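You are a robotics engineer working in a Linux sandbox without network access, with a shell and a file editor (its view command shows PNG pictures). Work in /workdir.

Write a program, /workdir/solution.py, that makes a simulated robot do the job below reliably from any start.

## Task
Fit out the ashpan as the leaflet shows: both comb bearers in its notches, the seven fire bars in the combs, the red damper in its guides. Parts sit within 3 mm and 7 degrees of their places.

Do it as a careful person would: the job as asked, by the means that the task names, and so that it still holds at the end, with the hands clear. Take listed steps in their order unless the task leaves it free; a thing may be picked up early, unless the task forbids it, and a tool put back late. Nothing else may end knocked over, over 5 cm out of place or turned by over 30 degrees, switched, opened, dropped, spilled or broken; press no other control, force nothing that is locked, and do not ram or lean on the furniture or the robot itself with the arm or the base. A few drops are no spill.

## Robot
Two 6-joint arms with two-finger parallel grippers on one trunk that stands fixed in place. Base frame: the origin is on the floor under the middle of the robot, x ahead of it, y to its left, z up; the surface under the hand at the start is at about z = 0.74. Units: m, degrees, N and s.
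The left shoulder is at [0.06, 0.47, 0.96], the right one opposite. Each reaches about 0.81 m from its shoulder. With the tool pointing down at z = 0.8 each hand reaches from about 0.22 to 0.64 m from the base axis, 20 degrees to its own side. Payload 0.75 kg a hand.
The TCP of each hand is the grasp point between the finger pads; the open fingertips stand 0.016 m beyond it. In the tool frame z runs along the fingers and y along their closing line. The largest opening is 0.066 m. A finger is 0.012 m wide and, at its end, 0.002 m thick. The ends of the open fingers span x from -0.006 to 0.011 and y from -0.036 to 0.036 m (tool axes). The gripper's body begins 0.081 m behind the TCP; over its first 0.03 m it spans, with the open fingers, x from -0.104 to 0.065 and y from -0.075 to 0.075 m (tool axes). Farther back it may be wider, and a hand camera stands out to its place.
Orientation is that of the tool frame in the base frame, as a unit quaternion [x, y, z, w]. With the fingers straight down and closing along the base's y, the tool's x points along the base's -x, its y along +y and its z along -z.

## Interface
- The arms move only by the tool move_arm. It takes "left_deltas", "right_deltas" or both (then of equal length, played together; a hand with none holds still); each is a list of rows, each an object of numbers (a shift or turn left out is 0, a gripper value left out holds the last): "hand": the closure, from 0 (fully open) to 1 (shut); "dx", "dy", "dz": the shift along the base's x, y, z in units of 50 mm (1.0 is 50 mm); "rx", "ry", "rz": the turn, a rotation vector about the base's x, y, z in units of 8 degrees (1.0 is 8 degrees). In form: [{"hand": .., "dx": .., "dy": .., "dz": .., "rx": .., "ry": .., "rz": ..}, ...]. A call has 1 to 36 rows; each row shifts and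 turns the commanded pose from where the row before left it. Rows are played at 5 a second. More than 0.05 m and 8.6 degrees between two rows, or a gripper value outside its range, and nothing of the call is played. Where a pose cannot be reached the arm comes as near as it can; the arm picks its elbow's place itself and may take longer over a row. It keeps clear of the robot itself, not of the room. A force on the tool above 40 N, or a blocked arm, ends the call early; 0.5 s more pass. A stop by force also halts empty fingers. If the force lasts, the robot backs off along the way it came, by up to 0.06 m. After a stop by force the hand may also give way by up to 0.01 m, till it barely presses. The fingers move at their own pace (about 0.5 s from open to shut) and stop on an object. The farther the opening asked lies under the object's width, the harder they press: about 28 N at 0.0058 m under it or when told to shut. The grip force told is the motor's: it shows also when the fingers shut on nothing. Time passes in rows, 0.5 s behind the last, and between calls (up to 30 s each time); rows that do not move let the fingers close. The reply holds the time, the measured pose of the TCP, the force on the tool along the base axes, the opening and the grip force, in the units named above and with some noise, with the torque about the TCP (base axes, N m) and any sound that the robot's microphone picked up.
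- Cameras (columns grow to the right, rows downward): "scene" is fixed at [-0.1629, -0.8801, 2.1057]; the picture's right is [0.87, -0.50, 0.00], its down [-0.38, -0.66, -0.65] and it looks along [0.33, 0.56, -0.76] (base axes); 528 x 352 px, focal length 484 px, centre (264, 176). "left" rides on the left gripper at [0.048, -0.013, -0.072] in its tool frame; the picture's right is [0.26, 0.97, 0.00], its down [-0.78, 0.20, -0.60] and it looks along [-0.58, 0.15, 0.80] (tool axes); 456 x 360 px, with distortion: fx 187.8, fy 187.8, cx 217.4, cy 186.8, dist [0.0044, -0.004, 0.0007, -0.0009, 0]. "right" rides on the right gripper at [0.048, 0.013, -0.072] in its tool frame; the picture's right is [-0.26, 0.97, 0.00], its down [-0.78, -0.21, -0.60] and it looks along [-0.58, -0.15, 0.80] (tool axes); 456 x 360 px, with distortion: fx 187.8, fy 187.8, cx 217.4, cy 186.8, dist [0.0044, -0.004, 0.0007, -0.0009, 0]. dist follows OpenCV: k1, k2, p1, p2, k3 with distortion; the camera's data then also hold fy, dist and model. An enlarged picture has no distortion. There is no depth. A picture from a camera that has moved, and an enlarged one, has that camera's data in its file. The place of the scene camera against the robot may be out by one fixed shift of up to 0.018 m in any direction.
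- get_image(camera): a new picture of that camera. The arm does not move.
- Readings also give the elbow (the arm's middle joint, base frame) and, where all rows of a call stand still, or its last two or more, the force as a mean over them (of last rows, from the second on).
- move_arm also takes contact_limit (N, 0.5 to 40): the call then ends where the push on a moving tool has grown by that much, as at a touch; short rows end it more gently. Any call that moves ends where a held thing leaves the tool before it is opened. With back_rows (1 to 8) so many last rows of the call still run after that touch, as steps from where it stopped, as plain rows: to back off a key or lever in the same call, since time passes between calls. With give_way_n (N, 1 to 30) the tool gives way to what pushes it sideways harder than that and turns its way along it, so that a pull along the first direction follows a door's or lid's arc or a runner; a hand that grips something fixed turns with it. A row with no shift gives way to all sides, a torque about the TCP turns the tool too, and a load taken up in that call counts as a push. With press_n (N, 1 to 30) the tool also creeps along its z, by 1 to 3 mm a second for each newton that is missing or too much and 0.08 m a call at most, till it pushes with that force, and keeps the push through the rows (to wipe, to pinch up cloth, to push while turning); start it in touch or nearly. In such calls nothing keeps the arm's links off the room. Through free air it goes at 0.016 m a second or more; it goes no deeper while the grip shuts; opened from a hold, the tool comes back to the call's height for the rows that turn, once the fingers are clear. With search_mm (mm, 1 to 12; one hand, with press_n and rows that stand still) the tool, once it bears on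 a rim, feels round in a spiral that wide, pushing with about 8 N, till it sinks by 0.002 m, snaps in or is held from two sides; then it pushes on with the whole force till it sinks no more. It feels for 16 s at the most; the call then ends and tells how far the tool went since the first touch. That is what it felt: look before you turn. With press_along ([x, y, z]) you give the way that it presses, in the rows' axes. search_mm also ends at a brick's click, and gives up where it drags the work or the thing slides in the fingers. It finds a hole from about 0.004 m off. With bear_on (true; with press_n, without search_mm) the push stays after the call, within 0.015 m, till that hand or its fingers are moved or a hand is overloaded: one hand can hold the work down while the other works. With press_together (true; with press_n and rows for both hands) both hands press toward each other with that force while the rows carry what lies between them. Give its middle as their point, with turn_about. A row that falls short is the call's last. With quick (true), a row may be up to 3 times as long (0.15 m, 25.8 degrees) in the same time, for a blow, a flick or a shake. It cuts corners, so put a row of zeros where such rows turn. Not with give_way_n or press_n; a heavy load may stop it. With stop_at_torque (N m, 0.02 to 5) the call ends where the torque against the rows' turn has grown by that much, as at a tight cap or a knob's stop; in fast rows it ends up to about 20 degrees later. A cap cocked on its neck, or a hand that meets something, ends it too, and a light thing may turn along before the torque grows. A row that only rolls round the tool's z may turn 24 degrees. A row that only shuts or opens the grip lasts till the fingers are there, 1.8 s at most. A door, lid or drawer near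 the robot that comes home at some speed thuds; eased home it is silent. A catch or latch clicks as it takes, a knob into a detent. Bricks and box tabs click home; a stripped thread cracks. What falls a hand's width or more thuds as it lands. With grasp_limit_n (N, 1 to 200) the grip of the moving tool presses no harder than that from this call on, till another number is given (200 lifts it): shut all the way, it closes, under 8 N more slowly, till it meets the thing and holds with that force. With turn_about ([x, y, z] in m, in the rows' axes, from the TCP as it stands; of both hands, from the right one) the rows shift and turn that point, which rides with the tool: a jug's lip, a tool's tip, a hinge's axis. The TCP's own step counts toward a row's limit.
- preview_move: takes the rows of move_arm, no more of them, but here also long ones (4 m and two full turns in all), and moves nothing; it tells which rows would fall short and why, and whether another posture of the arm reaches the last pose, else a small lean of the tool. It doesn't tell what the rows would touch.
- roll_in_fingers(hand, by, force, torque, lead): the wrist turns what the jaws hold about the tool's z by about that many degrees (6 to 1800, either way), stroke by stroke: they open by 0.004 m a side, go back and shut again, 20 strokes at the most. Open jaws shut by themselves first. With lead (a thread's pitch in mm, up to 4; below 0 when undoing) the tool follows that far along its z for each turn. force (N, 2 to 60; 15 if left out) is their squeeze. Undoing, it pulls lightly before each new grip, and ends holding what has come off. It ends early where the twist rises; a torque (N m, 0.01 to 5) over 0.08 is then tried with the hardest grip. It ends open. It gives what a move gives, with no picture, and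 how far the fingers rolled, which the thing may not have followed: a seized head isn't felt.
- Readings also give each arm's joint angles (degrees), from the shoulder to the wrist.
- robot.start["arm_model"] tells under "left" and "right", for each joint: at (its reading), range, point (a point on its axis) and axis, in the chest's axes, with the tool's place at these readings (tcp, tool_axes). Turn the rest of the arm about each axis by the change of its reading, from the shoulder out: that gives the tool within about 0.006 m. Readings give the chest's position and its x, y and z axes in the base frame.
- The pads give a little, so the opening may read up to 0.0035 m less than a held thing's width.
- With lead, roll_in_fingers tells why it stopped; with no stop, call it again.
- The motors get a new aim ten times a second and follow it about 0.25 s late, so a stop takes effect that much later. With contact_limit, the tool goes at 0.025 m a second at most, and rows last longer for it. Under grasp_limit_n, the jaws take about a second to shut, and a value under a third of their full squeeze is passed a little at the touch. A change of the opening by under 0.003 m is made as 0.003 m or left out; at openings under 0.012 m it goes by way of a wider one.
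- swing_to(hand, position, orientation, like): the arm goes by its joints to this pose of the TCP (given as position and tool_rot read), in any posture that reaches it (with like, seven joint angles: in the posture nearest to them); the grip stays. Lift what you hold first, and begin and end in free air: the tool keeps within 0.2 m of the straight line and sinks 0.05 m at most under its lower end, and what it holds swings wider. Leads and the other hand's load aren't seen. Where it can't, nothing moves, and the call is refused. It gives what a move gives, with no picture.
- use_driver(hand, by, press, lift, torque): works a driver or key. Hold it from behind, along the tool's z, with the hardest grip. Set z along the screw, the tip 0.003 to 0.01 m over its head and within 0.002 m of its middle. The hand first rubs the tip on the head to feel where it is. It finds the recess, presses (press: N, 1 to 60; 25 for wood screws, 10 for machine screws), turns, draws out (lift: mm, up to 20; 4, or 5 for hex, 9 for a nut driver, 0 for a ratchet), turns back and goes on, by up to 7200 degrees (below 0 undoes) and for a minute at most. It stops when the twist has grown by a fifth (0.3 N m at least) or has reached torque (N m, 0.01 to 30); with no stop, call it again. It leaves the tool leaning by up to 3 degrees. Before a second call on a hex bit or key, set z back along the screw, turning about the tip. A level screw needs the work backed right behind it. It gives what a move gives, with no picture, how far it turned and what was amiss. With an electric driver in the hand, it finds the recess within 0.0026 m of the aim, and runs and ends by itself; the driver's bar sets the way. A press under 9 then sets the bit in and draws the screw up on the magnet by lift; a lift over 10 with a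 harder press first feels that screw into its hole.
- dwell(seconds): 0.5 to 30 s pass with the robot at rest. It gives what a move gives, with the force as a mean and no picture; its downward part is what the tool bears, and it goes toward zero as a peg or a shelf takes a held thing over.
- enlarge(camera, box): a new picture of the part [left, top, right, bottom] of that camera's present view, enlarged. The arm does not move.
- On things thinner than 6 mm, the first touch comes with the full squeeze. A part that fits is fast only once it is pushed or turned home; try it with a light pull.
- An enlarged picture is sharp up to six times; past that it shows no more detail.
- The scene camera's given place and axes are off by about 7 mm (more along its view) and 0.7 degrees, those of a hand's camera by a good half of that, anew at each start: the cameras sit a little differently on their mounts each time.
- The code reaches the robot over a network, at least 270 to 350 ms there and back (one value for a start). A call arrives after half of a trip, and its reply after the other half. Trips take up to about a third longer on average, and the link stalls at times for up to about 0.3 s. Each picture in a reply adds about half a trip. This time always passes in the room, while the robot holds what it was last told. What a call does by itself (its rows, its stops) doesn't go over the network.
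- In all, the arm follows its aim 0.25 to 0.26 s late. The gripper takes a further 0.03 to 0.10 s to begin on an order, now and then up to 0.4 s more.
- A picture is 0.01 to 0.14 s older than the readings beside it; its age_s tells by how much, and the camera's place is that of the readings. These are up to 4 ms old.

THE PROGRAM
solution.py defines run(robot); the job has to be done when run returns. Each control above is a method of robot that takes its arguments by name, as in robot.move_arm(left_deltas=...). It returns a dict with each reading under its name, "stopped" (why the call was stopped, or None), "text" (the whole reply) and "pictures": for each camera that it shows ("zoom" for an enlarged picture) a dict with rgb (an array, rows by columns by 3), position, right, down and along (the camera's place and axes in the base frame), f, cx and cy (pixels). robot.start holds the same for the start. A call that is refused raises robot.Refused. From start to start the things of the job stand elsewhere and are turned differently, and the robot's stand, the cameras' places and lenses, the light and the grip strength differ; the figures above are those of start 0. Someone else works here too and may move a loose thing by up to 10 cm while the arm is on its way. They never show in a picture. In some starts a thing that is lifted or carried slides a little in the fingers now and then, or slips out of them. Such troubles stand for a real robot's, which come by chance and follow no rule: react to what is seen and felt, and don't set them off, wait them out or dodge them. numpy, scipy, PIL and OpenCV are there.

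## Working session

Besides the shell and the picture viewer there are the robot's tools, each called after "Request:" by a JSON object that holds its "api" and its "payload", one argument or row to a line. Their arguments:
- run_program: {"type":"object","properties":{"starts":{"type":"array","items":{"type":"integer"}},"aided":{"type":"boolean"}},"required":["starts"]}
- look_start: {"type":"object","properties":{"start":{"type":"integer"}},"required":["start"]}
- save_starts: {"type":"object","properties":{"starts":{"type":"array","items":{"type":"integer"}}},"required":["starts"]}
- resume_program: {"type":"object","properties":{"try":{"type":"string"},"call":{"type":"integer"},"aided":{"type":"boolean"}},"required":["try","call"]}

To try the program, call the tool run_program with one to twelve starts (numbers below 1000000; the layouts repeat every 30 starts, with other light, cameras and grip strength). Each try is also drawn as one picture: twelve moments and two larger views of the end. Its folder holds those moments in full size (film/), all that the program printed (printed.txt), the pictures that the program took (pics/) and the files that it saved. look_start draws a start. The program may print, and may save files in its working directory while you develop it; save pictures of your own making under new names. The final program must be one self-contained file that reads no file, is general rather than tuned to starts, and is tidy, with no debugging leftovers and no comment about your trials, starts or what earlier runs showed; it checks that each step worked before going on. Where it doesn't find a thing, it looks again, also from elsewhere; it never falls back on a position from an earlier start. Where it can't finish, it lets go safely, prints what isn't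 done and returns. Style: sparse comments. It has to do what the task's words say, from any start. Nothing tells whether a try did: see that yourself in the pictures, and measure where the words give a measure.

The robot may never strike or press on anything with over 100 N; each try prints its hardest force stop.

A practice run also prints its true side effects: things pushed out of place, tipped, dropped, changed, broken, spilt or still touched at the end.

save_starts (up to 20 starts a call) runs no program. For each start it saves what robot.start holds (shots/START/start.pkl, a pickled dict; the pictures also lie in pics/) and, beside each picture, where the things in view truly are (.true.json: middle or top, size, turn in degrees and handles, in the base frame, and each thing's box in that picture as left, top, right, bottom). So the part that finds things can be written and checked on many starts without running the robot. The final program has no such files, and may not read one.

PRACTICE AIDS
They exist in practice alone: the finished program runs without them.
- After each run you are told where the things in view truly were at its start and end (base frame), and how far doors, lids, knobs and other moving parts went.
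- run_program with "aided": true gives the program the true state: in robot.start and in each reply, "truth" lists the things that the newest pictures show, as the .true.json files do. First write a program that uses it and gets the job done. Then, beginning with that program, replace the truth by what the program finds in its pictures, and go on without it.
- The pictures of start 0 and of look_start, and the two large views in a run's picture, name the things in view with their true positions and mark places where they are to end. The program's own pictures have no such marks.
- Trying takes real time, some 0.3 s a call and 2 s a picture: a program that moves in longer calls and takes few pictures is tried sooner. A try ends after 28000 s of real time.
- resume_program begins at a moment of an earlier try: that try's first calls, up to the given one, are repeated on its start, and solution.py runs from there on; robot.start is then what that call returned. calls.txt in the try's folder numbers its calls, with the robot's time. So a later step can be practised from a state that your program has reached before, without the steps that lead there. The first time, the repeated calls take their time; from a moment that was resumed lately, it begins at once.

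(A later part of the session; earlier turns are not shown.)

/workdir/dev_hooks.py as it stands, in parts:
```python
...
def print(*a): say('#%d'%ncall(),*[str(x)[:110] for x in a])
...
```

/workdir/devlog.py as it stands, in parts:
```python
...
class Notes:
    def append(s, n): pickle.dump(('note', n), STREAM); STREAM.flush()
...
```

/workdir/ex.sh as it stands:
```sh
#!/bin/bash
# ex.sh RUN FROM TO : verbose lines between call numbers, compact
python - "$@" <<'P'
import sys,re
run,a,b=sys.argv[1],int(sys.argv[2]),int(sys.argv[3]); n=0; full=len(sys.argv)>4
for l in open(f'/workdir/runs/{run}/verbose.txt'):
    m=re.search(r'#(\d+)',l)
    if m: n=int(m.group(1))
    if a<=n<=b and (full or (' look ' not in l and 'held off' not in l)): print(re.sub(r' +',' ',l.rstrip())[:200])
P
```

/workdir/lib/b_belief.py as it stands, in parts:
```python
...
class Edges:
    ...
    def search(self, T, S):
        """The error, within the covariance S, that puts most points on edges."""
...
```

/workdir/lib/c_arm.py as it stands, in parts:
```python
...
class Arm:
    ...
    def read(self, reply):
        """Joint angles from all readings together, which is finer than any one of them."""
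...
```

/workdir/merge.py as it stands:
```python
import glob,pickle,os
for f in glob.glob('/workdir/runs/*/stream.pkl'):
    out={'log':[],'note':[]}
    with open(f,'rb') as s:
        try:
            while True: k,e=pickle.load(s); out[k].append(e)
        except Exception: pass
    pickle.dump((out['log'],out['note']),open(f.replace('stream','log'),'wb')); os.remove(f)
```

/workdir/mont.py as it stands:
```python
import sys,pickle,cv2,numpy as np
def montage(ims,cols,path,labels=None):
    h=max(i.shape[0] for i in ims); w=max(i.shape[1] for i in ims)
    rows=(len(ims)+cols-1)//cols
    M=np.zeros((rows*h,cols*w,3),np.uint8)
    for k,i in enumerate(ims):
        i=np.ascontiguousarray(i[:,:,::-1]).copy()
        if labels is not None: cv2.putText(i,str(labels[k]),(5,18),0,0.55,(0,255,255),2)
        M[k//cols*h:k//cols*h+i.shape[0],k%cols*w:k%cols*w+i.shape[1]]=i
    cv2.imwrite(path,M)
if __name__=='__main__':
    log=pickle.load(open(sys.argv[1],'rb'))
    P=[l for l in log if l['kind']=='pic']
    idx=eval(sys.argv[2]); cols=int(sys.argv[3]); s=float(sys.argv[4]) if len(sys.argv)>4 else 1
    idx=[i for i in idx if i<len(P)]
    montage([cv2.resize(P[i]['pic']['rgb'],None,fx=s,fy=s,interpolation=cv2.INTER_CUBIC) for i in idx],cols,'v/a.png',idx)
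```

```bash
cd /workdir; cat > t_final.py <<'P'
import glob,re,sys,numpy as np
np.set_printoptions(precision=2,suppress=True,linewidth=200)
for tag in ('SEATED','FINAL'):
  rows={'bearer':[],'bar':[],'damper':[]}; worst=[]
  for f in sorted(sum([glob.glob('runs/%s_*/verbose.txt'%p) for p in sys.argv[1:]],[])):
    w=0
    for l in open(f):
        m=re.search(tag+r' (.*?) \[([^\]]*)\]',l)
        if m:
            v=np.array(list(map(float,m.group(2).split())))
            k='bearer' if 'bearer' in m.group(1) else 'bar' if 'bar' in m.group(1) else 'damper'
            if np.linalg.norm(v[:3])<6: rows[k].append(v); w=max(w,np.linalg.norm(v[:3]))
    worst.append(round(float(w),1))
  print(tag,'worst per run',worst)
  for k,a in rows.items():
    a=np.array(a); n=np.linalg.norm(a[:,:3],axis=1)
    print(' ',k,len(a),'mean',a.mean(0),'rms',np.sqrt((a**2).mean(0)),'max',np.abs(a).max(0),'norm pct50/90/99/max',np.percentile(n,[50,90,99,100]))
P
python3 t_final.py 028 029 030 031; grep FINAL runs/031_start281106/verbose.txt;  grep SEATED runs/031_start281106/verbose.txt | cut -c1-70
```

```text
SEATED worst per run [1.1, 1.5, 1.4, 0.8, 1.3, 1.5, 1.5, 1.1, 1.2, 1.7, 1.7, 1.5, 1.3, 1.0, 1.1, 1.6, 1.1, 1.4, 1.3, 1.3, 1.6, 1.3, 1.2]
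  bearer 45 mean [-0.06 -0.02  0.72  0.04  0.   -0.01] rms [0.54 0.45 0.74 1.65 0.1  0.13] max [0.99 0.92 1.06 2.96 0.23 0.34] norm pct50/90/99/max [1.   1.27 1.49 1.61]
  bar 154 mean [-0.07  0.05  0.09 -0.04  0.   -0.04] rms [0.61 0.47 0.22 1.41 0.11 0.17] max [1.47 1.19 0.61 3.52 0.43 0.48] norm pct50/90/99/max [0.7  1.18 1.51 1.67]
  damper 22 mean [-0.05  0.04 -0.21  0.01 -0.02 -0.16] rms [0.56 0.52 0.45 1.14 0.47 0.5 ] max [1.12 1.29 1.3  2.94 1.39 1.32] norm pct50/90/99/max [0.66 1.5  1.71 1.73]
FINAL worst per run [2.1, 1.4, 1.7, 1.0, 2.1, 1.6, 1.8, 1.9, 1.8, 1.4, 2.0, 2.0, 2.1, 1.9, 1.4, 1.9, 1.4, 1.6, 1.2, 2.1, 1.9, 2.0, 1.3]
  bearer 45 mean [-0.02 -0.01  0.54 -0.04  0.01 -0.02] rms [0.83 0.33 0.58 0.46 0.09 0.16] max [1.13 0.71 1.21 0.97 0.39 0.45] norm pct50/90/99/max [1.1  1.29 1.49 1.56]
  bar 154 mean [-0.18 -0.09  0.24  0.02  0.02 -0.02] rms [0.75 1.17 0.32 0.34 0.1  0.18] max [1.75 1.85 0.78 1.66 0.23 0.7 ] norm pct50/90/99/max [1.4  1.89 2.08 2.09]
  damper 22 mean [ 0.24  0.11  0.06  0.04 -0.06 -0.11] rms [0.73 0.45 0.32 0.14 0.33 0.28] max [1.19 0.78 0.72 0.3  0.61 0.95] norm pct50/90/99/max [0.93 1.24 1.42 1.42]
FINAL comb bearer 1 [-0.99  0.03  1.21  0.27 -0.02 -0.01]
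FINAL comb bearer 2 [ 0.77 -0.46  0.72 -0.97 -0.15  0.23]
FINAL fire bar 1 [-0.87  1.22  0.58  0.11  0.06 -0.09]
FINAL fire bar 2 [ 0.88 -1.34  0.5  -0.03 -0.01 -0.11]
FINAL fire bar 3 [-1.17 -1.31  0.72 -0.1  -0.07 -0.11]
FINAL fire bar 4 [ 1.24  1.11  0.7   0.27  0.03 -0.36]
FINAL fire bar 5 [-0.43  0.91  0.46  0.35  0.09 -0.14]
FINAL fire bar 6 [-0.49 -1.23  0.51  0.53  0.   -0.14]
FINAL fire bar 7 [-0.91 -1.37  0.46 -0.12  0.03 -0.08]
FINAL damper [ 0.97 -0.7   0.31 -0.08 -0.53 -0.  ]
  SEATED comb bearer 1 [-0.55  0.53  0.97  2.86 -0.08 -0.12] doubt [0.
  SEATED comb bearer 2 [-0.62 -0.67  0.93 -1.48 -0.1   0.04] doubt [0.
  SEATED fire bar 1 [-0.79 -0.36 -0.03  1.31 -0.01 -0.29] doubt [0.21 
  SEATED fire bar 2 [ 0.68 -0.22 -0.   -1.49  0.03  0.15] doubt [0.18 
  SEATED fire bar 3 [-1.28 -0.58 -0.1  -1.5   0.08 -0.05] doubt [0.18 
  SEATED fire bar 4 [-0.59  0.5  -0.03  1.38 -0.09  0.03] doubt [0.19 
  SEATED fire bar 5 [-0.88  0.75 -0.1   1.71 -0.07 -0.06] doubt [0.18 
  SEATED fire bar 6 [-0.13 -0.33  0.08  2.01 -0.01 -0.33] doubt [0.2  
  SEATED fire bar 7 [-0.73 -0.77 -0.02  0.21  0.06 -0.17] doubt [0.28 
  SEATED damper [ 0.97 -1.29 -0.3  -1.69 -0.14 -0.07] doubt [0.25 0.18
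```

Request:
{"api": "run_program", "payload": {
  "starts": [757339,670970,936682,551063,58524,856106,487737,792808]
}}

```text
start 757339: the program ran to its end; ended at 629 s after 373 calls; force stops 0; side effects: none; picture: runs/032_start757339/film.png
truly, at the start (base frame, m): ashpan middle [0.431, 0.102, 0.765], turned -100.0 degrees; comb bearer middle [0.395, -0.107, 0.775], turned 0.0 degrees; comb bearer middle [0.395, -0.14, 0.775], turned 0.0 degrees; fire bar middle [0.395, 0.363, 0.764], turned 0.0 degrees; fire bar middle [0.395, 0.33, 0.764], turned 0.0 degrees; fire bar middle [0.461, 0.453, 0.754], turned 156.0 degrees; fire bar middle [0.395, 0.264, 0.764], turned 0.0 degrees; fire bar middle [0.395, 0.231, 0.764], turned 0.0 degrees; fire bar middle [0.395, -0.041, 0.764], turned 0.0 degrees; fire bar middle [0.395, -0.074, 0.764], turned 0.0 degrees; damper slide middle [0.395, -0.173, 0.782], turned 0.0 degrees; firegrate leaflet middle [0.754, 0.104, 0.873], turned -73.0 degrees
truly, at the end (base frame, m): ashpan middle [0.431, 0.102, 0.765], turned -100.0 degrees; comb bearer middle [0.499, 0.091, 0.782], turned 80.0 degrees; comb bearer middle [0.371, 0.113, 0.782], turned 80.0 degrees; fire bar middle [0.436, 0.102, 0.788], turned 170.0 degrees; fire bar middle [0.44, 0.123, 0.788], turned 170.0 degrees; fire bar middle [0.443, 0.144, 0.788], turned -10.0 degrees; fire bar middle [0.432, 0.082, 0.788], turned 170.0 degrees; fire bar middle [0.446, 0.164, 0.788], turned 170.0 degrees; fire bar middle [0.428, 0.061, 0.788], turned -10.0 degrees; fire bar middle [0.424, 0.04, 0.788], turned -10.0 degrees; damper slide middle [0.344, 0.118, 0.778], turned -100.0 degrees; scrap tray middle [0.575, 0.67, 0.754],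 turned -90.0 degrees
#373 All parts are in their places.

start 670970: the program ran to its end; ended at 667 s after 384 calls; force stops 0; side effects: none; picture: runs/032_start670970/film.png
truly, at the start (base frame, m): ashpan middle [0.418, 0.038, 0.765], turned -73.0 degrees; comb bearer middle [0.445, -0.157, 0.775], turned 0.0 degrees; comb bearer middle [0.445, -0.19, 0.775], turned 0.0 degrees; fire bar middle [0.315, 0.35, 0.754], turned 79.0 degrees; fire bar middle [0.593, 0.36, 0.754], turned -2.0 degrees; fire bar middle [0.445, 0.247, 0.764], turned 0.0 degrees; fire bar middle [0.445, 0.214, 0.764], turned 0.0 degrees; fire bar middle [0.445, 0.181, 0.764], turned 0.0 degrees; fire bar middle [0.445, -0.091, 0.764], turned 0.0 degrees; fire bar middle [0.445, -0.124, 0.764], turned 0.0 degrees; damper slide middle [0.445, -0.223, 0.782], turned 0.0 degrees
truly, at the end (base frame, m): ashpan middle [0.418, 0.038, 0.765], turned -73.0 degrees; comb bearer middle [0.36, 0.021, 0.782], turned 107.0 degrees; comb bearer middle [0.484, 0.059, 0.782], turned 107.0 degrees; fire bar middle [0.408, 0.08, 0.788], turned 17.0 degrees; fire bar middle [0.402, 0.1, 0.788], turned -163.0 degrees; fire bar middle [0.414, 0.06, 0.788], turned -163.0 degrees; fire bar middle [0.427, 0.02, 0.788], turned -163.0 degrees; fire bar middle [0.422, 0.04, 0.788], turned -163.0 degrees; fire bar middle [0.44, -0.02, 0.788], turned 17.0 degrees; fire bar middle [0.435, 0.0, 0.788], turned 17.0 degrees; damper slide middle [0.333, 0.011, 0.778], turned -73.0 degrees; scrap tray middle [0.625, 0.62, 0.754], turned -90.0 degrees
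#384 All parts are in their places.

start 936682: the program ran to its end; ended at 641 s after 379 calls; force stops 0; side effects: none; picture: runs/032_start936682/film.png
truly, at the start (base frame, m): ashpan middle [0.396, 0.068, 0.765], turned -91.0 degrees; comb bearer middle [0.345, -0.157, 0.775], turned 0.0 degrees; comb bearer middle [0.345, -0.19, 0.775], turned 0.0 degrees; fire bar middle [0.365, 0.392, 0.754], turned 175.0 degrees; fire bar middle [0.345, 0.28, 0.764], turned 0.0 degrees; fire bar middle [0.345, 0.247, 0.764], turned 0.0 degrees; fire bar middle [0.345, 0.214, 0.764], turned 0.0 degrees; fire bar middle [0.345, 0.181, 0.764], turned 0.0 degrees; fire bar middle [0.345, -0.091, 0.764], turned 0.0 degrees; fire bar middle [0.345, -0.124, 0.764], turned 0.0 degrees; damper slide middle [0.345, -0.223, 0.782], turned 0.0 degrees; firegrate leaflet middle [0.7, 0.046, 0.873], turned -89.0 degrees
truly, at the end (base frame, m): ashpan middle [0.396, 0.068, 0.765], turned -91.0 degrees; comb bearer middle [0.335, 0.07, 0.782], turned -91.0 degrees; comb bearer middle [0.465, 0.067, 0.782], turned -91.0 degrees; fire bar middle [0.402, 0.132, 0.788], turned 179.0 degrees; fire bar middle [0.401, 0.111, 0.788], turned 179.0 degrees; fire bar middle [0.4, 0.09, 0.788], turned 179.0 degrees; fire bar middle [0.4, 0.048, 0.788], turned 179.0 degrees; fire bar middle [0.401, 0.069, 0.788], turned 179.0 degrees; fire bar middle [0.397, 0.005, 0.788], turned -1.0 degrees; fire bar middle [0.399, 0.027, 0.788], turned 179.0 degrees; damper slide middle [0.306, 0.071, 0.778], turned -91.0 degrees; scrap tray middle [0.525, 0.62, 0.754], turned -90.0 degrees
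#379 All parts are in their places.

start 551063: the program ran to its end; ended at 786 s after 462 calls; force stops 0; side effects: none; picture: runs/032_start551063/film.png
truly, at the start (base frame, m): ashpan middle [0.387, -0.008, 0.765], turned -77.0 degrees; comb bearer middle [0.395, -0.207, 0.775], turned 0.0 degrees; comb bearer middle [0.395, -0.24, 0.775], turned 0.0 degrees; fire bar middle [0.411, 0.387, 0.754], turned -59.0 degrees; fire bar middle [0.395, 0.23, 0.764], turned 0.0 degrees; fire bar middle [0.395, 0.197, 0.764], turned 0.0 degrees; fire bar middle [0.395, 0.164, 0.764], turned 0.0 degrees; fire bar middle [0.395, 0.131, 0.764], turned 0.0 degrees; fire bar middle [0.395, -0.141, 0.764], turned 0.0 degrees; fire bar middle [0.395, -0.174, 0.764], turned 0.0 degrees; damper slide middle [0.395, -0.273, 0.782], turned 0.0 degrees
truly, at the end (base frame, m): ashpan middle [0.387, -0.008, 0.765], turned -77.0 degrees; comb bearer middle [0.327, -0.021, 0.782], turned -77.0 degrees; comb bearer middle [0.454, 0.009, 0.782], turned -77.0 degrees; fire bar middle [0.395, -0.026, 0.788], turned -167.0 degrees; fire bar middle [0.386, 0.015, 0.788], turned -167.0 degrees; fire bar middle [0.391, -0.006, 0.788], turned -167.0 degrees; fire bar middle [0.376, 0.056, 0.788], turned -167.0 degrees; fire bar middle [0.38, 0.035, 0.788], turned 13.0 degrees; fire bar middle [0.404, -0.068, 0.788], turned -167.0 degrees; fire bar middle [0.401, -0.047, 0.788], turned -167.0 degrees; damper slide middle [0.3, -0.029, 0.778], turned -77.0 degrees; scrap tray middle [0.575, 0.57, 0.754], turned -90.0 degrees
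#141 Looking again: a part has slipped from the fingers
#277 Looking again: a part has slipped from the fingers
#358 Looking again: a part has slipped from the fingers
#462 All parts are in their places.

start 58524: the program ran to its end; ended at 784 s after 448 calls; force stops 0; side effects: none; picture: runs/032_start58524/film.png
truly, at the start (base frame, m): ashpan middle [0.394, 0.095, 0.765], turned 173.0 degrees; comb bearer middle [0.345, -0.107, 0.775], turned 0.0 degrees; comb bearer middle [0.36, -0.202, 0.752], turned -177.0 degrees; fire bar middle [0.418, 0.468, 0.754], turned -152.0 degrees; fire bar middle [0.345, 0.33, 0.764], turned 0.0 degrees; fire bar middle [0.345, 0.297, 0.764], turned 0.0 degrees; fire bar middle [0.345, 0.264, 0.764], turned 0.0 degrees; fire bar middle [0.345, 0.231, 0.764], turned 0.0 degrees; fire bar middle [0.345, -0.041, 0.764], turned 0.0 degrees; fire bar middle [0.345, -0.074, 0.764], turned 0.0 degrees; damper slide middle [0.345, -0.173, 0.782], turned 0.0 degrees
truly, at the end (base frame, m): ashpan middle [0.394, 0.095, 0.765], turned 173.0 degrees; comb bearer middle [0.402, 0.155, 0.782], turned -7.0 degrees; comb bearer middle [0.388, 0.026, 0.782], turned -7.0 degrees; fire bar middle [0.416, 0.087, 0.788], turned -97.0 degrees; fire bar middle [0.375, 0.092, 0.788], turned -97.0 degrees; fire bar middle [0.437, 0.085, 0.788], turned 83.0 degrees; fire bar middle [0.395, 0.089, 0.788], turned 83.0 degrees; fire bar middle [0.354, 0.096, 0.788], turned -97.0 degrees; fire bar middle [0.458, 0.083, 0.788], turned -97.0 degrees; fire bar middle [0.332, 0.097, 0.788], turned 83.0 degrees; damper slide middle [0.406, 0.183, 0.778], turned -7.0 degrees; scrap tray middle [0.525, 0.67, 0.754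], turned -90.0 degrees
#379 Looking again: the damper has shifted too far in the fingers
#448 All parts are in their places.

start 856106: the program ran to its end; ended at 802 s after 437 calls; force stops 0; side effects: none; picture: runs/032_start856106/film.png
truly, at the start (base frame, m): ashpan middle [0.414, -0.014, 0.765], turned -95.0 degrees; comb bearer middle [0.476, -0.309, 0.752], turned -1.0 degrees; comb bearer middle [0.395, -0.24, 0.775], turned 0.0 degrees; fire bar middle [0.361, 0.37, 0.754], turned 25.0 degrees; fire bar middle [0.409, 0.299, 0.754], turned 2.0 degrees; fire bar middle [0.395, 0.197, 0.764], turned 0.0 degrees; fire bar middle [0.395, 0.164, 0.764], turned 0.0 degrees; fire bar middle [0.395, 0.131, 0.764], turned 0.0 degrees; fire bar middle [0.395, -0.141, 0.764], turned 0.0 degrees; fire bar middle [0.395, -0.174, 0.764], turned 0.0 degrees; damper slide middle [0.395, -0.273, 0.782], turned 0.0 degrees
truly, at the end (base frame, m): ashpan middle [0.414, -0.014, 0.765], turned -95.0 degrees; comb bearer middle [0.353, -0.008, 0.782], turned -95.0 degrees; comb bearer middle [0.483, -0.02, 0.782], turned -95.0 degrees; fire bar middle [0.417, -0.034, 0.788], turned 175.0 degrees; fire bar middle [0.421, 0.007, 0.788], turned 175.0 degrees; fire bar middle [0.421, 0.029, 0.788], turned 175.0 degrees; fire bar middle [0.424, 0.049, 0.788], turned 175.0 degrees; fire bar middle [0.419, -0.013, 0.788], turned 175.0 degrees; fire bar middle [0.414, -0.055, 0.788], turned 175.0 degrees; fire bar middle [0.413, -0.076, 0.788], turned 175.0 degrees; damper slide middle [0.325, -0.005, 0.778], turned -95.0 degrees; scrap tray middle [0.575, 0.57, 0.754], turned -90.0 degrees
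#222 Looking again: a part has slipped from the fingers
#306 Looking again: a part has slipped from the fingers
#437 All parts are in their places.

start 487737: the program ran to its end; ended at 1334 s after 692 calls; force stops 0; side effects: none; picture: runs/032_start487737/film.png
truly, at the start (base frame, m): ashpan middle [0.494, -0.053, 0.765], turned 83.0 degrees; comb bearer middle [0.395, -0.257, 0.775], turned 0.0 degrees; comb bearer middle [0.395, -0.29, 0.775], turned 0.0 degrees; fire bar middle [0.366, 0.252, 0.754], turned -19.0 degrees; fire bar middle [0.395, 0.18, 0.764], turned 0.0 degrees; fire bar middle [0.395, 0.147, 0.764], turned 0.0 degrees; fire bar middle [0.395, 0.114, 0.764], turned 0.0 degrees; fire bar middle [0.395, 0.081, 0.764], turned 0.0 degrees; fire bar middle [0.395, -0.191, 0.764], turned 0.0 degrees; fire bar middle [0.354, -0.051, 0.754], turned -84.0 degrees; damper slide middle [0.395, -0.323, 0.782], turned 0.0 degrees
truly, at the end (base frame, m): ashpan middle [0.494, -0.053, 0.765], turned 83.0 degrees; comb bearer middle [0.425, -0.046, 0.782], turned -97.0 degrees; comb bearer middle [0.555, -0.061, 0.782], turned -97.0 degrees; fire bar middle [0.494, -0.033, 0.788], turned 173.0 degrees; fire bar middle [0.497, 0.009, 0.788], turned 173.0 degrees; fire bar middle [0.497, -0.012, 0.788], turned 173.0 degrees; fire bar middle [0.491, -0.054, 0.788], turned -7.0 degrees; fire bar middle [0.485, -0.095, 0.788], turned -7.0 degrees; fire bar middle [0.483, -0.116, 0.788], turned 173.0 degrees; fire bar middle [0.486, -0.074, 0.788], turned -7.0 degrees; damper slide middle [0.583, -0.065, 0.778], turned -97.0 degrees; scrap tray middle [0.575, 0.52, 0.754], turned -90.0 degrees
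#150 Looking again: a part has slipped from the fingers
#252 Looking again: a part has slipped from the fingers
#282 Looking again: a part has slipped from the fingers
#313 Looking again: a part has slipped from the fingers
#341 Looking again: the fingers did not shut on a bar
#432 Looking again: the fingers did not shut on a bar
#692 All parts are in their places.

start 792808: the program ran to its end; ended at 712 s after 410 calls; force stops 0; side effects: none; picture: runs/032_start792808/film.png
truly, at the start (base frame, m): ashpan middle [0.434, -0.023, 0.765], turned -90.0 degrees; comb bearer middle [0.456, -0.364, 0.752], turned 179.0 degrees; comb bearer middle [0.445, -0.29, 0.775], turned 0.0 degrees; fire bar middle [0.445, 0.213, 0.764], turned 0.0 degrees; fire bar middle [0.445, 0.18, 0.764], turned 0.0 degrees; fire bar middle [0.445, 0.147, 0.764], turned 0.0 degrees; fire bar middle [0.491, 0.29, 0.754], turned -4.0 degrees; fire bar middle [0.445, 0.081, 0.764], turned 0.0 degrees; fire bar middle [0.527, -0.141, 0.754], turned 10.0 degrees; fire bar middle [0.445, -0.224, 0.764], turned 0.0 degrees; damper slide middle [0.445, -0.323, 0.782], turned 0.0 degrees
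truly, at the end (base frame, m): ashpan middle [0.434, -0.023, 0.765], turned -90.0 degrees; comb bearer middle [0.503, -0.023, 0.782], turned 89.0 degrees; comb bearer middle [0.373, -0.022, 0.782], turned -90.0 degrees; fire bar middle [0.439, -0.043, 0.788], turned 179.0 degrees; fire bar middle [0.438, -0.001, 0.788], turned 179.0 degrees; fire bar middle [0.439, 0.04, 0.788], turned -1.0 degrees; fire bar middle [0.439, 0.02, 0.788], turned 179.0 degrees; fire bar middle [0.437, -0.022, 0.788], turned -1.0 degrees; fire bar middle [0.438, -0.064, 0.788], turned 0.0 degrees; fire bar middle [0.437, -0.086, 0.788], turned 0.0 degrees; damper slide middle [0.345, -0.023, 0.778], turned -90.0 degrees; scrap tray middle [0.625, 0.52, 0.754], turned -90.0 degrees
#291 Looking again: a part has slipped from the fingers
#316 Looking again: a part has slipped from the fingers
#410 All parts are in their places.
```

```bash
cd /workdir; python3 merge.py >/dev/null 2>&1; ./ex.sh 032_start487737 135 692 | grep -E "TAKE|PASS|SET|LAY|PUT|swing|SEATED|adopt|DRAG|!!" | cut -c1-130
```

```text
 SEATED comb bearer 2 [-0.15 0.31 0.84 2.75 -0.11 0.01] doubt [0.14 0.15 0.17 0.43 0.13 0.1 ]
TAKE #139 bar5 right r0 o0 l15 gap 24 [356. -51. 754.] [ -1. -2. -84.]
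PUT #149 fire bar 1 right
!! #150 Looking again: a part has slipped from the fingers
 adopt 1500 bar5 [338. -75. 745.] [-82. 0. -72.]
TAKE #172 bar7 right r0 o0 l15 gap 24 [ 397. -192. 764.] [ 0. -0. -180.]
PUT #181 fire bar 1 right
 SEATED fire bar 1 [ 0.37 0.21 0.21 -0.41 -0.02 -0.04] doubt [0.22 0.17 0.22 0.33 0.18 0.14]
TAKE #196 bar6 left r0 o0 l28 gap 24 [397. 81. 764.] [ 1. 0. -0.]
PASS_ON #207 left
SET_DOWN #207 left
TAKE #216 bar6 right r0 o0 l15 gap 24 [ 285. -159. 754.] [ -0. 0. -90.]
PUT #226 fire bar 2 right
 SEATED fire bar 2 [ 0.45 0.88 0.3 -0.61 -0.04 0.07] doubt [0.21 0.17 0.2 0.34 0.18 0.14]
TAKE #244 bar5 right r82 o0 l15 gap 39 [338. -75. 744.] [-83. -0. -72.]
!! #252 Looking again: a part has slipped from the fingers
 adopt 1500 bar5 [306. -86. 744.] [-82. -0. -64.]
TAKE #275 bar5 right r82 o0 l15 gap 39 [306. -86. 744.] [-83. -1. -64.]
!! #282 Looking again: a part has slipped from the fingers
 adopt 1500 bar5 [299. -90. 744.] [-82. -0. -65.]
TAKE #304 bar5 right r82 o0 l15 gap 39 [297. -89. 748.] [-82. 0. -65.]
!! #313 Looking again: a part has slipped from the fingers
 adopt 1500 bar5 [ 257. -110. 746.] [-82. 0. -64.]
TAKE #335 bar5 right r82 o0 l15 gap 39 [ 257. -110. 745.] [-83. 0. -64.]
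!! #341 Looking again: the fingers did not shut on a bar
 adopt 1500 bar5 [ 249. -113. 744.] [-82. 0. -63.]
 adopt 400 bea4 [557. -62. 782.] [-0. -0. 83.]
TAKE #425 bar5 right r82 o-7 l15 gap 39 [ 249. -113. 746.] [-83. -1. -63.]
!! #432 Looking again: the fingers did not shut on a bar
 adopt 1500 bar5 [ 239. -116. 744.] [-82. 0. -66.]
TAKE #455 bar5 right r82 o0 l-40 gap 39 [ 239. -116. 746.] [-83. 0. -66.]
PASS_ON #465 right
TAKE #467 bar5 left r0 o-28 l28 gap 24 [390. -7. 920.] [-43. -0. -60.]
PASS_ON #478 left
SET_DOWN #478 left
TAKE #487 bar5 right r0 o15 l15 gap 24 [285. -81. 755.] [ 0. -0. -120.]
PUT #497 fire bar 3 right
 swing found [np.float64(0.91), np.float64(0.7)]
 SEATED fire bar 3 [-0.28 -0.03 -0.03 -0.62 0.1 0.06] doubt [0.25 0.17 0.23 0.34 0.18 0.15]
TAKE #512 bar8 left r0 o0 l15 gap 24 [397. 114. 764.] [ 1. -0. 0.]
PASS_ON #523 left
SET_DOWN #523 left
TAKE #531 bar8 right r0 o0 l15 gap 24 [286. -40. 755.] [ -0. -0. -120.]
PUT #541 fire bar 4 right
 SEATED fire bar 4 [ 0.52 -0.08 -0.16 -0.07 -0.08 0.48] doubt [0.26 0.17 0.24 0.35 0.18 0.14]
TAKE #556 bar11 left r0 o0 l40 gap 24 [369. 251. 754.] [ 1. -2. -19.]
PUT #567 fire bar 5 left
 SEATED fire bar 5 [-1.46 -0.66 0.29 -2.01 -0.15 0.1 ] doubt [0.22 0.16 0.22 0.87 0.19 0.15]
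TAKE #582 bar9 left r0 o0 l28 gap 24 [397. 147. 764.] [ 1. -0. 0.]
PUT #592 fire bar 6 left
 SEATED fire bar 6 [-1.35 -0.38 0.35 -1.96 -0.12 0.03] doubt [0.22 0.17 0.22 0.86 0.19 0.15]
TAKE #607 bar10 left r0 o0 l28 gap 24 [397. 180. 764.] [ 2. -0. 0.]
PUT #617 fire bar 7 left
 SEATED fire bar 7 [ 0.52 -0.34 0.23 -0.96 -0.27 0.09] doubt [0.22 0.16 0.21 0.85 0.18 0.14]
TAKE #635 dam12 right r0 o-8 l40 gap 15 [ 397. -324. 781.] [ 0. -0. 180.]
PUT #645 damper right
 SEATED damper [ 0.58 0.02 0.02 0.26 0.17 -0.53] doubt [0.23 0.2 0.28 0.24 0.27 0.19]
!! #692 All parts are in their places.
```

View /workdir/runs/032_start487737/film.png

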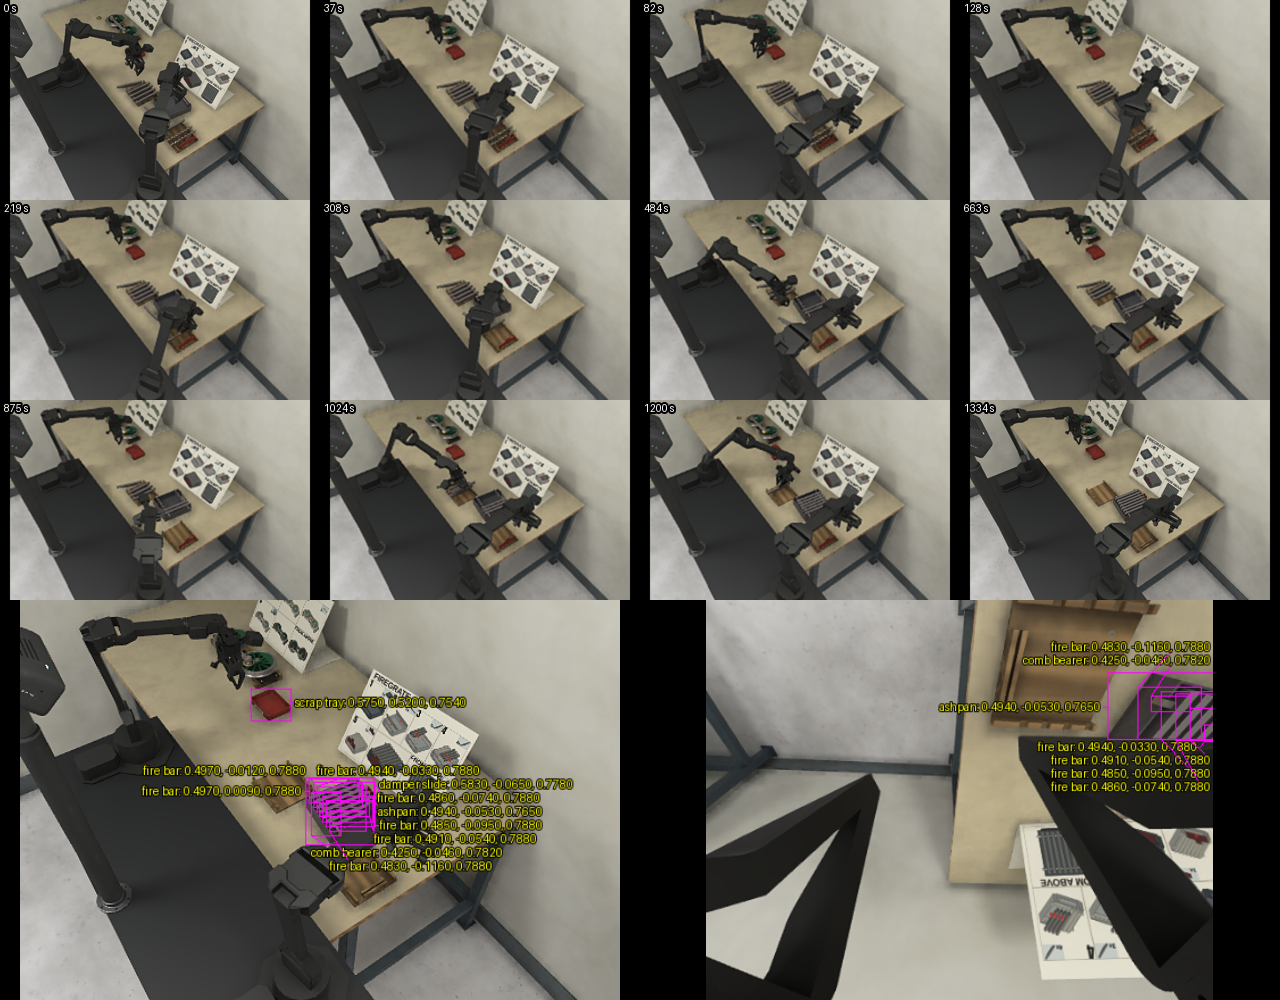

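```bash
cd /workdir; for r in "244 252" "275 282" "304 313" "335 341" "425 432" "455 466"; do ./ex.sh 032_start487737 $r | grep -E "TAKE|reach|gap|held|!!" | cut -c1-130; echo; done
```

```text
TAKE #244 bar5 right r82 o0 l15 gap 39 [338. -75. 744.] [-83. -0. -72.]
 #246 gap r 39.0 -> 40.3 0.0 t 457.2
 #249 reach r z 36.6 miss [0.28 0.05 0.5 ] F [-0.3 -0.6 1.8] gap 40.3
 #250 reach r z 16.6 miss [0.29 0.47 0.6 ] F [-0.1 -0.7 4.2] gap 40.3
 #251 gap r 0.0 -> 27.8 23.0 t 466.1
!! #252 Looking again: a part has slipped from the fingers

TAKE #275 bar5 right r82 o0 l15 gap 39 [306. -86. 744.] [-83. -1. -64.]
 #276 gap r 39.0 -> 39.0 0.1 t 518.1
 #279 reach r z 36.4 miss [-0.12 -0.18 0.62] F [-1.1 -3.7 1.5] gap 39.0
 #280 reach r z 16.4 miss [ 0.19 -1.12 0.94] F [-0.6 -0.4 1.6] gap 39.0
 #281 gap r 0.0 -> 27.8 22.9 t 530.8
!! #282 Looking again: a part has slipped from the fingers

TAKE #304 bar5 right r82 o0 l15 gap 39 [297. -89. 748.] [-82. 0. -65.]
 #305 gap r 39.0 -> 39.0 0.0 t 581.6
 #308 reach r z 39.4 miss [-0.99 -0.96 0.02] F [0.9 0. 0.9] gap 39.0
 #309 reach r z 39.4 miss [-1.28 -1.43 -0.4 ] F [-1.3 -3.1 0.8] gap 39.0
 #310 reach r z 39.4 miss [-0.12 0.13 0.19] F [-0.8 -3.7 1.2] gap 39.0
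 #311 reach r z 19.4 miss [-0.19 -0.02 0.19] F [-1.1 -2.9 2. ] gap 39.0
 #312 gap r 0.0 -> 27.6 23.4 t 597.4
!! #313 Looking again: a part has slipped from the fingers

TAKE #335 bar5 right r82 o0 l15 gap 39 [ 257. -110. 745.] [-83. 0. -64.]
 #336 gap r 39.0 -> 38.7 0.1 t 648.0
 #339 reach r z 44.7 miss [ 0.2 1.61 -0.48] F [-1.7 -2.4 1.3] gap 38.7
 #340 reach r z 24.9 miss [1.34 0.08 0.35] F [-0.2 0. 1.2] gap 38.7
 #341 gap r 0.0 -> 0.0 18.2 t 655.8
!! #341 Looking again: the fingers did not shut on a bar

TAKE #425 bar5 right r82 o-7 l15 gap 39 [ 249. -113. 746.] [-83. -1. -63.]
 #427 gap r 39.0 -> 38.7 0.1 t 832.5
 #430 reach r z 43.8 miss [-0.05 0.12 0. ] F [-1.5 -1.6 0.8] gap 38.7
 #431 reach r z 24.1 miss [-0.43 -0.39 -0.67] F [0.6 0.5 1.2] gap 38.7
 #432 gap r 0.0 -> 0.0 17.9 t 842.2
!! #432 Looking again: the fingers did not shut on a bar

TAKE #455 bar5 right r82 o0 l-40 gap 39 [ 239. -116. 746.] [-83. 0. -66.]
 #456 gap r 39.0 -> 38.7 0.1 t 893.3
 #459 reach r z 37.9 miss [-0.09 1.14 0.13] F [-0.6 -1.8 1.5] gap 38.7
 #460 reach r z 17.9 miss [-0.48 0.97 1.97] F [-2.6 -4.2 6.1] gap 38.2
 #461 reach r z 17.9 miss [-0.34 1.02 2. ] F [-1.7 -4. 9.1] gap 38.2
 #462 reach r z 17.9 miss [-0.41 1. 1.98] F [-1.7 -4.2 8.1] gap 38.2
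 #463 gap r 0.0 -> 27.8 23.0 t 908.6
 #464 reach r z 80.0 miss [-1.15 -1.11 -2.75] F [ 2.3 1.8 -5. ] gap 27.8
 held [-2.23 0.21 -0.96 1.59 0.13 -0.07] doubt [0.25 0.25 0.16 0.98 0.15 0.14]
```

```bash
cd /workdir; python3 - <<'P'
import glob,re
for f in sorted(glob.glob('runs/02[0-9]_*/verbose.txt')+glob.glob('runs/03*/verbose.txt')):
    L=open(f).read().split('\n')
    for i,l in enumerate(L):
        if l.startswith('TAKE') and re.search(r'bar\d+ \w+ r-?82',l):
            out=[];last=None
            for m in L[i+1:i+60]:
                if ' reach ' in m and not out: last=m
                if re.search(r'gap \w 0.0 ->',m): out.append(re.sub(r' t .*','',m.split('->')[1]))
                if m.startswith(('PASS','PUT','SET','LAY')): out.append('OK'); break
                if m.startswith('!!'): out.append(m[-30:]); break
            print(f[5:-12],re.sub(' +',' ',l[5:])[:62],'|',re.sub(' +',' ',last or '')[13:75],'|',out)
P
```

```text
020_start0 #339 bar5 left r82 o-14 l-0 gap 32 [395. 139. 766.] [ -30. 0.  |  z 33.4 miss [1.22 0.07 0.25] F [-2. 1.3 2. ] gap 32.1 | [' 27.3 28.3', ' 11.4 27.6', 'OK']
020_start12 #1330 bar9 left r82 o0 l28 gap 39 [439. 328. 750.] [-87. 2. 67 | l z 21.5 miss [-0.15 0.04 -0.04] F [-1.9 1.2 1.6] gap 39.1 | [' 27.9 31.5', 'the commanded pose is now the ']
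020_start12 #1349 bar9 left r82 o-0 l28 gap 39 [441. 324. 750.] [-88. 2. 6 | l z 20.6 miss [0.04 0.2 0.35] F [-2.2 -0.2 0.8] gap 38.9 | [' 27.9 31.8', ' 11.1 32.3', 'OK']
022_start127 #493 bar11 left r82 o0 l15 gap 39 [364. 391. 744.] [-83. -0. 3 |  z 16.6 miss [-0.26 0.17 0.72] F [-3.6 0.7 8.3] gap 39.5 | [' 28.0 30.8', 'OK']
022_start127 #581 bar7 left r82 o0 l15 gap 39 [409. 160. 770.] [ -48. -2. - |  z 39.0 miss [ 0.74 0.52 -0.39] F [-2. 1.8 0.1] gap 38.9 | [' 27.4 31.3', 'OK']
022_start132 #529 bar9 left r-82 o0 l15 gap 39 [420. 402. 743.] [ 81. -0. 1 |  z 16.3 miss [0.83 0.17 2.13] F [-1.4 0.4 12.1] gap 39.2 | [' 27.5 25.1', 'OK']
022_start18 #292 bar5 left r82 o-14 l0 gap 32 [377. 290. 744.] [-82. 0. -1 |  z 16.6 miss [-0.83 -0.05 -0.06] F [-4.9 1.7 5.4] gap 32.2 | [' 27.6 32.9', 'OK']
022_start25 #352 bar5 right r-82 o24 l-28 gap 34 [ 343. -115. 744.] [ 83.  |  z 20.5 miss [-0.01 -0.93 -0.73] F [ 0.1 -0.2 1.5] gap 33.9 | [' 26.7 22.0', 'OK']
022_start25 #478 bar5 right r82 o14 l0 gap 39 [272. -42. 745.] [-82. -0. 1 |  z 16.1 miss [1.54 0.15 1.42] F [1.9 0.8 3.5] gap 38.9 | [' 27.5 22.1', ' the commanded pose is now the']
022_start8 #385 bar5 right r82 o0 l15 gap 39 [301. 5. 744.] [-81. 0. -92. |  z 17.4 miss [1.4 3.27 0.73] F [ 1.5 2.9 -2. ] gap 38.6 | [' 27.6 32.9', 'OK']
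022_start8 #423 bar6 left r82 o0 l15 gap 39 [338. 37. 744.] [-82. 0. -84. |  z 15.5 miss [ 0.49 -0.49 1.64] F [-4.3 5.8 5.2] gap 40.5 | [' 27.6 32.4', 'OK']
024_start85 #352 bar5 right r82 o7 l-15 gap 39 [ 315. -106. 743.] [-83. -0 |  z 18.3 miss [0.02 0.48 1.01] F [-0.4 -1.7 1.1] gap 39.0 | [' 27.7 33.3', 'OK']
027_start510 #348 bar5 left r-82 o0 l15 gap 39 [393. 146. 772.] [84. -0. 2. |  z 44.9 miss [ 0.21 -0.47 -0.19] F [0. 0.2 1.7] gap 40.0 | [' 28.0 31.0', 'OK']
027_start519 #502 bar10 left r-82 o0 l15 gap 39 [312. 596. 744.] [ 84. -0.  |  z 14.5 miss [-0.81 1.29 0.1 ] F [-1.1 -0.4 9.2] gap 39.2 | [' 27.8 33.1', 'OK']
027_start519 #523 bar10 left r-82 o0 l28 gap 39 [298. 546. 744.] [ 83. -0.  |  z 14.5 miss [-0.38 0.58 0.02] F [-2. 1.5 3.2] gap 38.9 | [' 27.4 32.7', 'OK']
027_start519 #553 bar10 left r82 o0 l28 gap 32 [427. 42. 806.] [-83. -0. -6 |  z 76.7 miss [-0.43 -1.37 0.73] F [ 0. -0.4 1.7] gap 31.8 | [' 27.8 33.0', 'OK']
027_start528 #605 bar5 left r82 o7 l0 gap 39 [360. 297. 745.] [-83. -0. -1. |  z 17.0 miss [-0.06 0.01 -0.05] F [-3.1 1.8 3. ] gap 39.0 | [' 28.1 19.9', 'OK']
027_start528 #619 bar5 left r82 o0 l15 gap 39 [296. 80. 746.] [-82. -0. -90 |  z 17.3 miss [-0.21 -0.41 1.43] F [-3.1 4.8 4.4] gap 39.3 | [' 27.7 20.3', 'OK']
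027_start535 #388 bar5 right r-82 o0 l-15 gap 39 [ 311. -106. 743.] [ 82. - |  z 19.0 miss [-0.61 0.51 0.08] F [-1.6 -1. 1.5] gap 38.8 | [' 27.6 26.9', 'OK']
029_start490848 #421 bar5 left r82 o-7 l0 gap 34 [368. 295. 745.] [-82. 0. -2. |  z 16.9 miss [ 0.78 -0.13 0.29] F [-1. 1.2 0.3] gap 33.8 | [' 27.9 27.0', 'OK']
029_start700008 #379 bar5 left r82 o7 l0 gap 39 [361. 299. 747.] [-82. -0. -2. |  z 17.6 miss [-0.6 -0.34 -0.46] F [-1.4 1.5 1. ] gap 38.9 | [' 27.8 33.1', 'OK']
029_start812358 #461 bar5 left r-82 o7 l0 gap 39 [364. 296. 747.] [ 82. 1. 179 |  z 18.0 miss [ 0.6 -0.31 0.86] F [-2. 1.7 1.6] gap 38.9 | [' 27.4 28.7', 't has slipped from the fingers']
029_start812358 #480 bar5 left r-82 o-7 l0 gap 34 [365. 296. 745.] [ 83. -0. - |  z 16.2 miss [-0.15 -0.4 0.57] F [-3.3 1.7 2. ] gap 34.0 | [' 28.1 28.7', 'OK']
030_start490848 #453 bar5 left r82 o-7 l0 gap 34 [368. 297. 749.] [-81. -1. -1 |  z 20.9 miss [-0.09 -1.01 0.84] F [-3.1 1.1 2.7] gap 33.8 | [' 27.3 27.2', 'OK']
032_start487737 #244 bar5 right r82 o0 l15 gap 39 [338. -75. 744.] [-83. -0. - |  z 16.6 miss [0.29 0.47 0.6 ] F [-0.1 -0.7 4.2] gap 40.3 | [' 27.8 23.0', 't has slipped from the fingers']
032_start487737 #275 bar5 right r82 o0 l15 gap 39 [306. -86. 744.] [-83. -1. - |  z 16.4 miss [ 0.19 -1.12 0.94] F [-0.6 -0.4 1.6] gap 39.0 | [' 27.8 22.9', 't has slipped from the fingers']
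032_start487737 #304 bar5 right r82 o0 l15 gap 39 [297. -89. 748.] [-82. 0. -6 |  z 19.4 miss [-0.19 -0.02 0.19] F [-1.1 -2.9 2. ] gap 39.0 | [' 27.6 23.4', 't has slipped from the fingers']
032_start487737 #335 bar5 right r82 o0 l15 gap 39 [ 257. -110. 745.] [-83. 0.  |  z 24.9 miss [1.34 0.08 0.35] F [-0.2 0. 1.2] gap 38.7 | [' 0.0 18.2', ' fingers did not shut on a bar']
032_start487737 #425 bar5 right r82 o-7 l15 gap 39 [ 249. -113. 746.] [-83. -1 |  z 24.1 miss [-0.43 -0.39 -0.67] F [0.6 0.5 1.2] gap 38.7 | [' 0.0 17.9', ' fingers did not shut on a bar']
032_start487737 #455 bar5 right r82 o0 l-40 gap 39 [ 239. -116. 746.] [-83. 0. |  z 17.9 miss [-0.41 1. 1.98] F [-1.7 -4.2 8.1] gap 38.2 | [' 27.8 23.0', 'OK']
```

```bash
cd /workdir; ./ex.sh 032_start487737 333 340 1 | cut -c1-170; ./ex.sh 032_start487737 425 431 1 | cut -c1-170;  ./ex.sh 032_start487737 244 250 1 | cut -c1-170; ./ex.sh 032_start487737 304 308 1 | cut -c1-170; cat ov.py; python3 ov.py 032_start487737 "[248,278,307,338,429,458]"
```

```text
 #334 look r pan0:0.71 bar7:0.95 bea3:0.66 rac2:0.69 bar6:0.84 dam12:0.63
 #335 look rz pan0:0.95 bar7:0.94 bea3:0.47 bar6:0.91 rac2:0.69
 review pan0:0.80 bea3:0.60 bea4:0.51 bar6:0.76 bar7:0.81 bar8:0.75 bar9:0.81 bar10:0.74 bar11:0.78 dam12:0.57
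 adopt 1500 bar5 [ 257. -110. 746.] [-82. 0. -64.]
 review bar5:0.77
 searched; missing [] cpu 118 mem 500
 stock bar5 [ 257. -110. 745.] [-83. 0. -64.]
TAKE #335 bar5 right r82 o0 l15 gap 39 [ 257. -110. 745.] [-83. 0. -64.]
 #336 gap r 39.0 -> 38.7 0.1 t 648.0
 #338 look r rac2:0.60 bar5:0.54
 #339 reach r z 44.7 miss [ 0.2 1.61 -0.48] F [-1.7 -2.4 1.3] gap 38.7
 #340 reach r z 24.9 miss [1.34 0.08 0.35] F [-0.2 0. 1.2] gap 38.7
 #425 look lz pan0:0.80 bea3:0.64 bar7:0.75 bar6:0.83 rac2:1.00 rac1:0.50 bar8:0.90 bar9:0.86
 review pan0:0.72 rac1:0.52 rac2:0.63 bea3:0.58 bar5:0.68 bar6:0.79 bar7:0.83 bar8:0.81 bar9:0.80 bar10:0.78 bar11:0.84 dam12:0.59
 review
 review
 adopt 400 bea4 [557. -62. 782.] [-0. -0. 83.]
 review bea4:0.51
 searched; missing [] cpu 171 mem 500
 stock bar5 [ 249. -113. 746.] [-83. -1. -63.]
TAKE #425 bar5 right r82 o-7 l15 gap 39 [ 249. -113. 746.] [-83. -1. -63.]
 #427 gap r 39.0 -> 38.7 0.1 t 832.5
 #429 look r rac2:0.64 bar5:0.51
 #430 reach r z 43.8 miss [-0.05 0.12 0. ] F [-1.5 -1.6 0.8] gap 38.7
 #431 reach r z 24.1 miss [-0.43 -0.39 -0.67] F [0.6 0.5 1.2] gap 38.7
 #244 look r pan0:0.78 bea4:0.70 bea3:0.64 bar7:0.93 rac2:0.63 bar5:0.95 bar6:0.92
 SEATED fire bar 2 [ 0.45 0.88 0.3 -0.61 -0.04 0.07] doubt [0.21 0.17 0.2 0.34 0.18 0.14]
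TAKE #244 bar5 right r82 o0 l15 gap 39 [338. -75. 744.] [-83. -0. -72.]
 #246 gap r 39.0 -> 40.3 0.0 t 457.2
 #248 look r pan0:0.96 bea3:0.74 bar7:0.85 bar8:0.82 rac1:0.61 bar9:0.98 bar6:0.77 bar5:0.73
 #249 reach r z 36.6 miss [0.28 0.05 0.5 ] F [-0.3 -0.6 1.8] gap 40.3
 #250 reach r z 16.6 miss [0.29 0.47 0.6 ] F [-0.1 -0.7 4.2] gap 40.3
 #304 look rz pan0:0.90 bar7:0.92 bea3:0.77 rac2:0.59 bar6:0.81
 review pan0:0.80 bea3:0.61 bea4:0.52 bar6:0.78 bar7:0.82 bar8:0.76 bar9:0.81 bar10:0.76 bar11:0.80 dam12:0.61
 adopt 1500 bar5 [299. -90. 744.] [-82. -0. -65.]
 review bar5:0.61
 searched; missing [] cpu 110 mem 500
 stock bar5 [297. -89. 748.] [-82. 0. -65.]
TAKE #304 bar5 right r82 o0 l15 gap 39 [297. -89. 748.] [-82. 0. -65.]
 #305 gap r 39.0 -> 39.0 0.0 t 581.6
 #307 look r pan0:0.91 bar7:0.78 bea3:0.67 bar6:0.77 rac1:0.55 bar5:0.74
 #308 reach r z 39.4 miss [-0.99 -0.96 0.02] F [0.9 0. 0.9] gap 39.0
import sys,pickle,cv2,glob,numpy as np
from mont import montage
log,N=pickle.load(open(glob.glob(f'runs/{sys.argv[1]}/log.pkl')[0],'rb'))
L={n[1]:n for n in N if n[0]=='look'}; want=eval(sys.argv[2])
L=[L[k] for k in want if k in L][:12]
montage([cv2.imdecode(np.frombuffer(n[2],np.uint8),1)[:,:,::-1] for n in L],3 if len(L)<=9 else 4,'v/a.png',[n[1] for n in L])
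```

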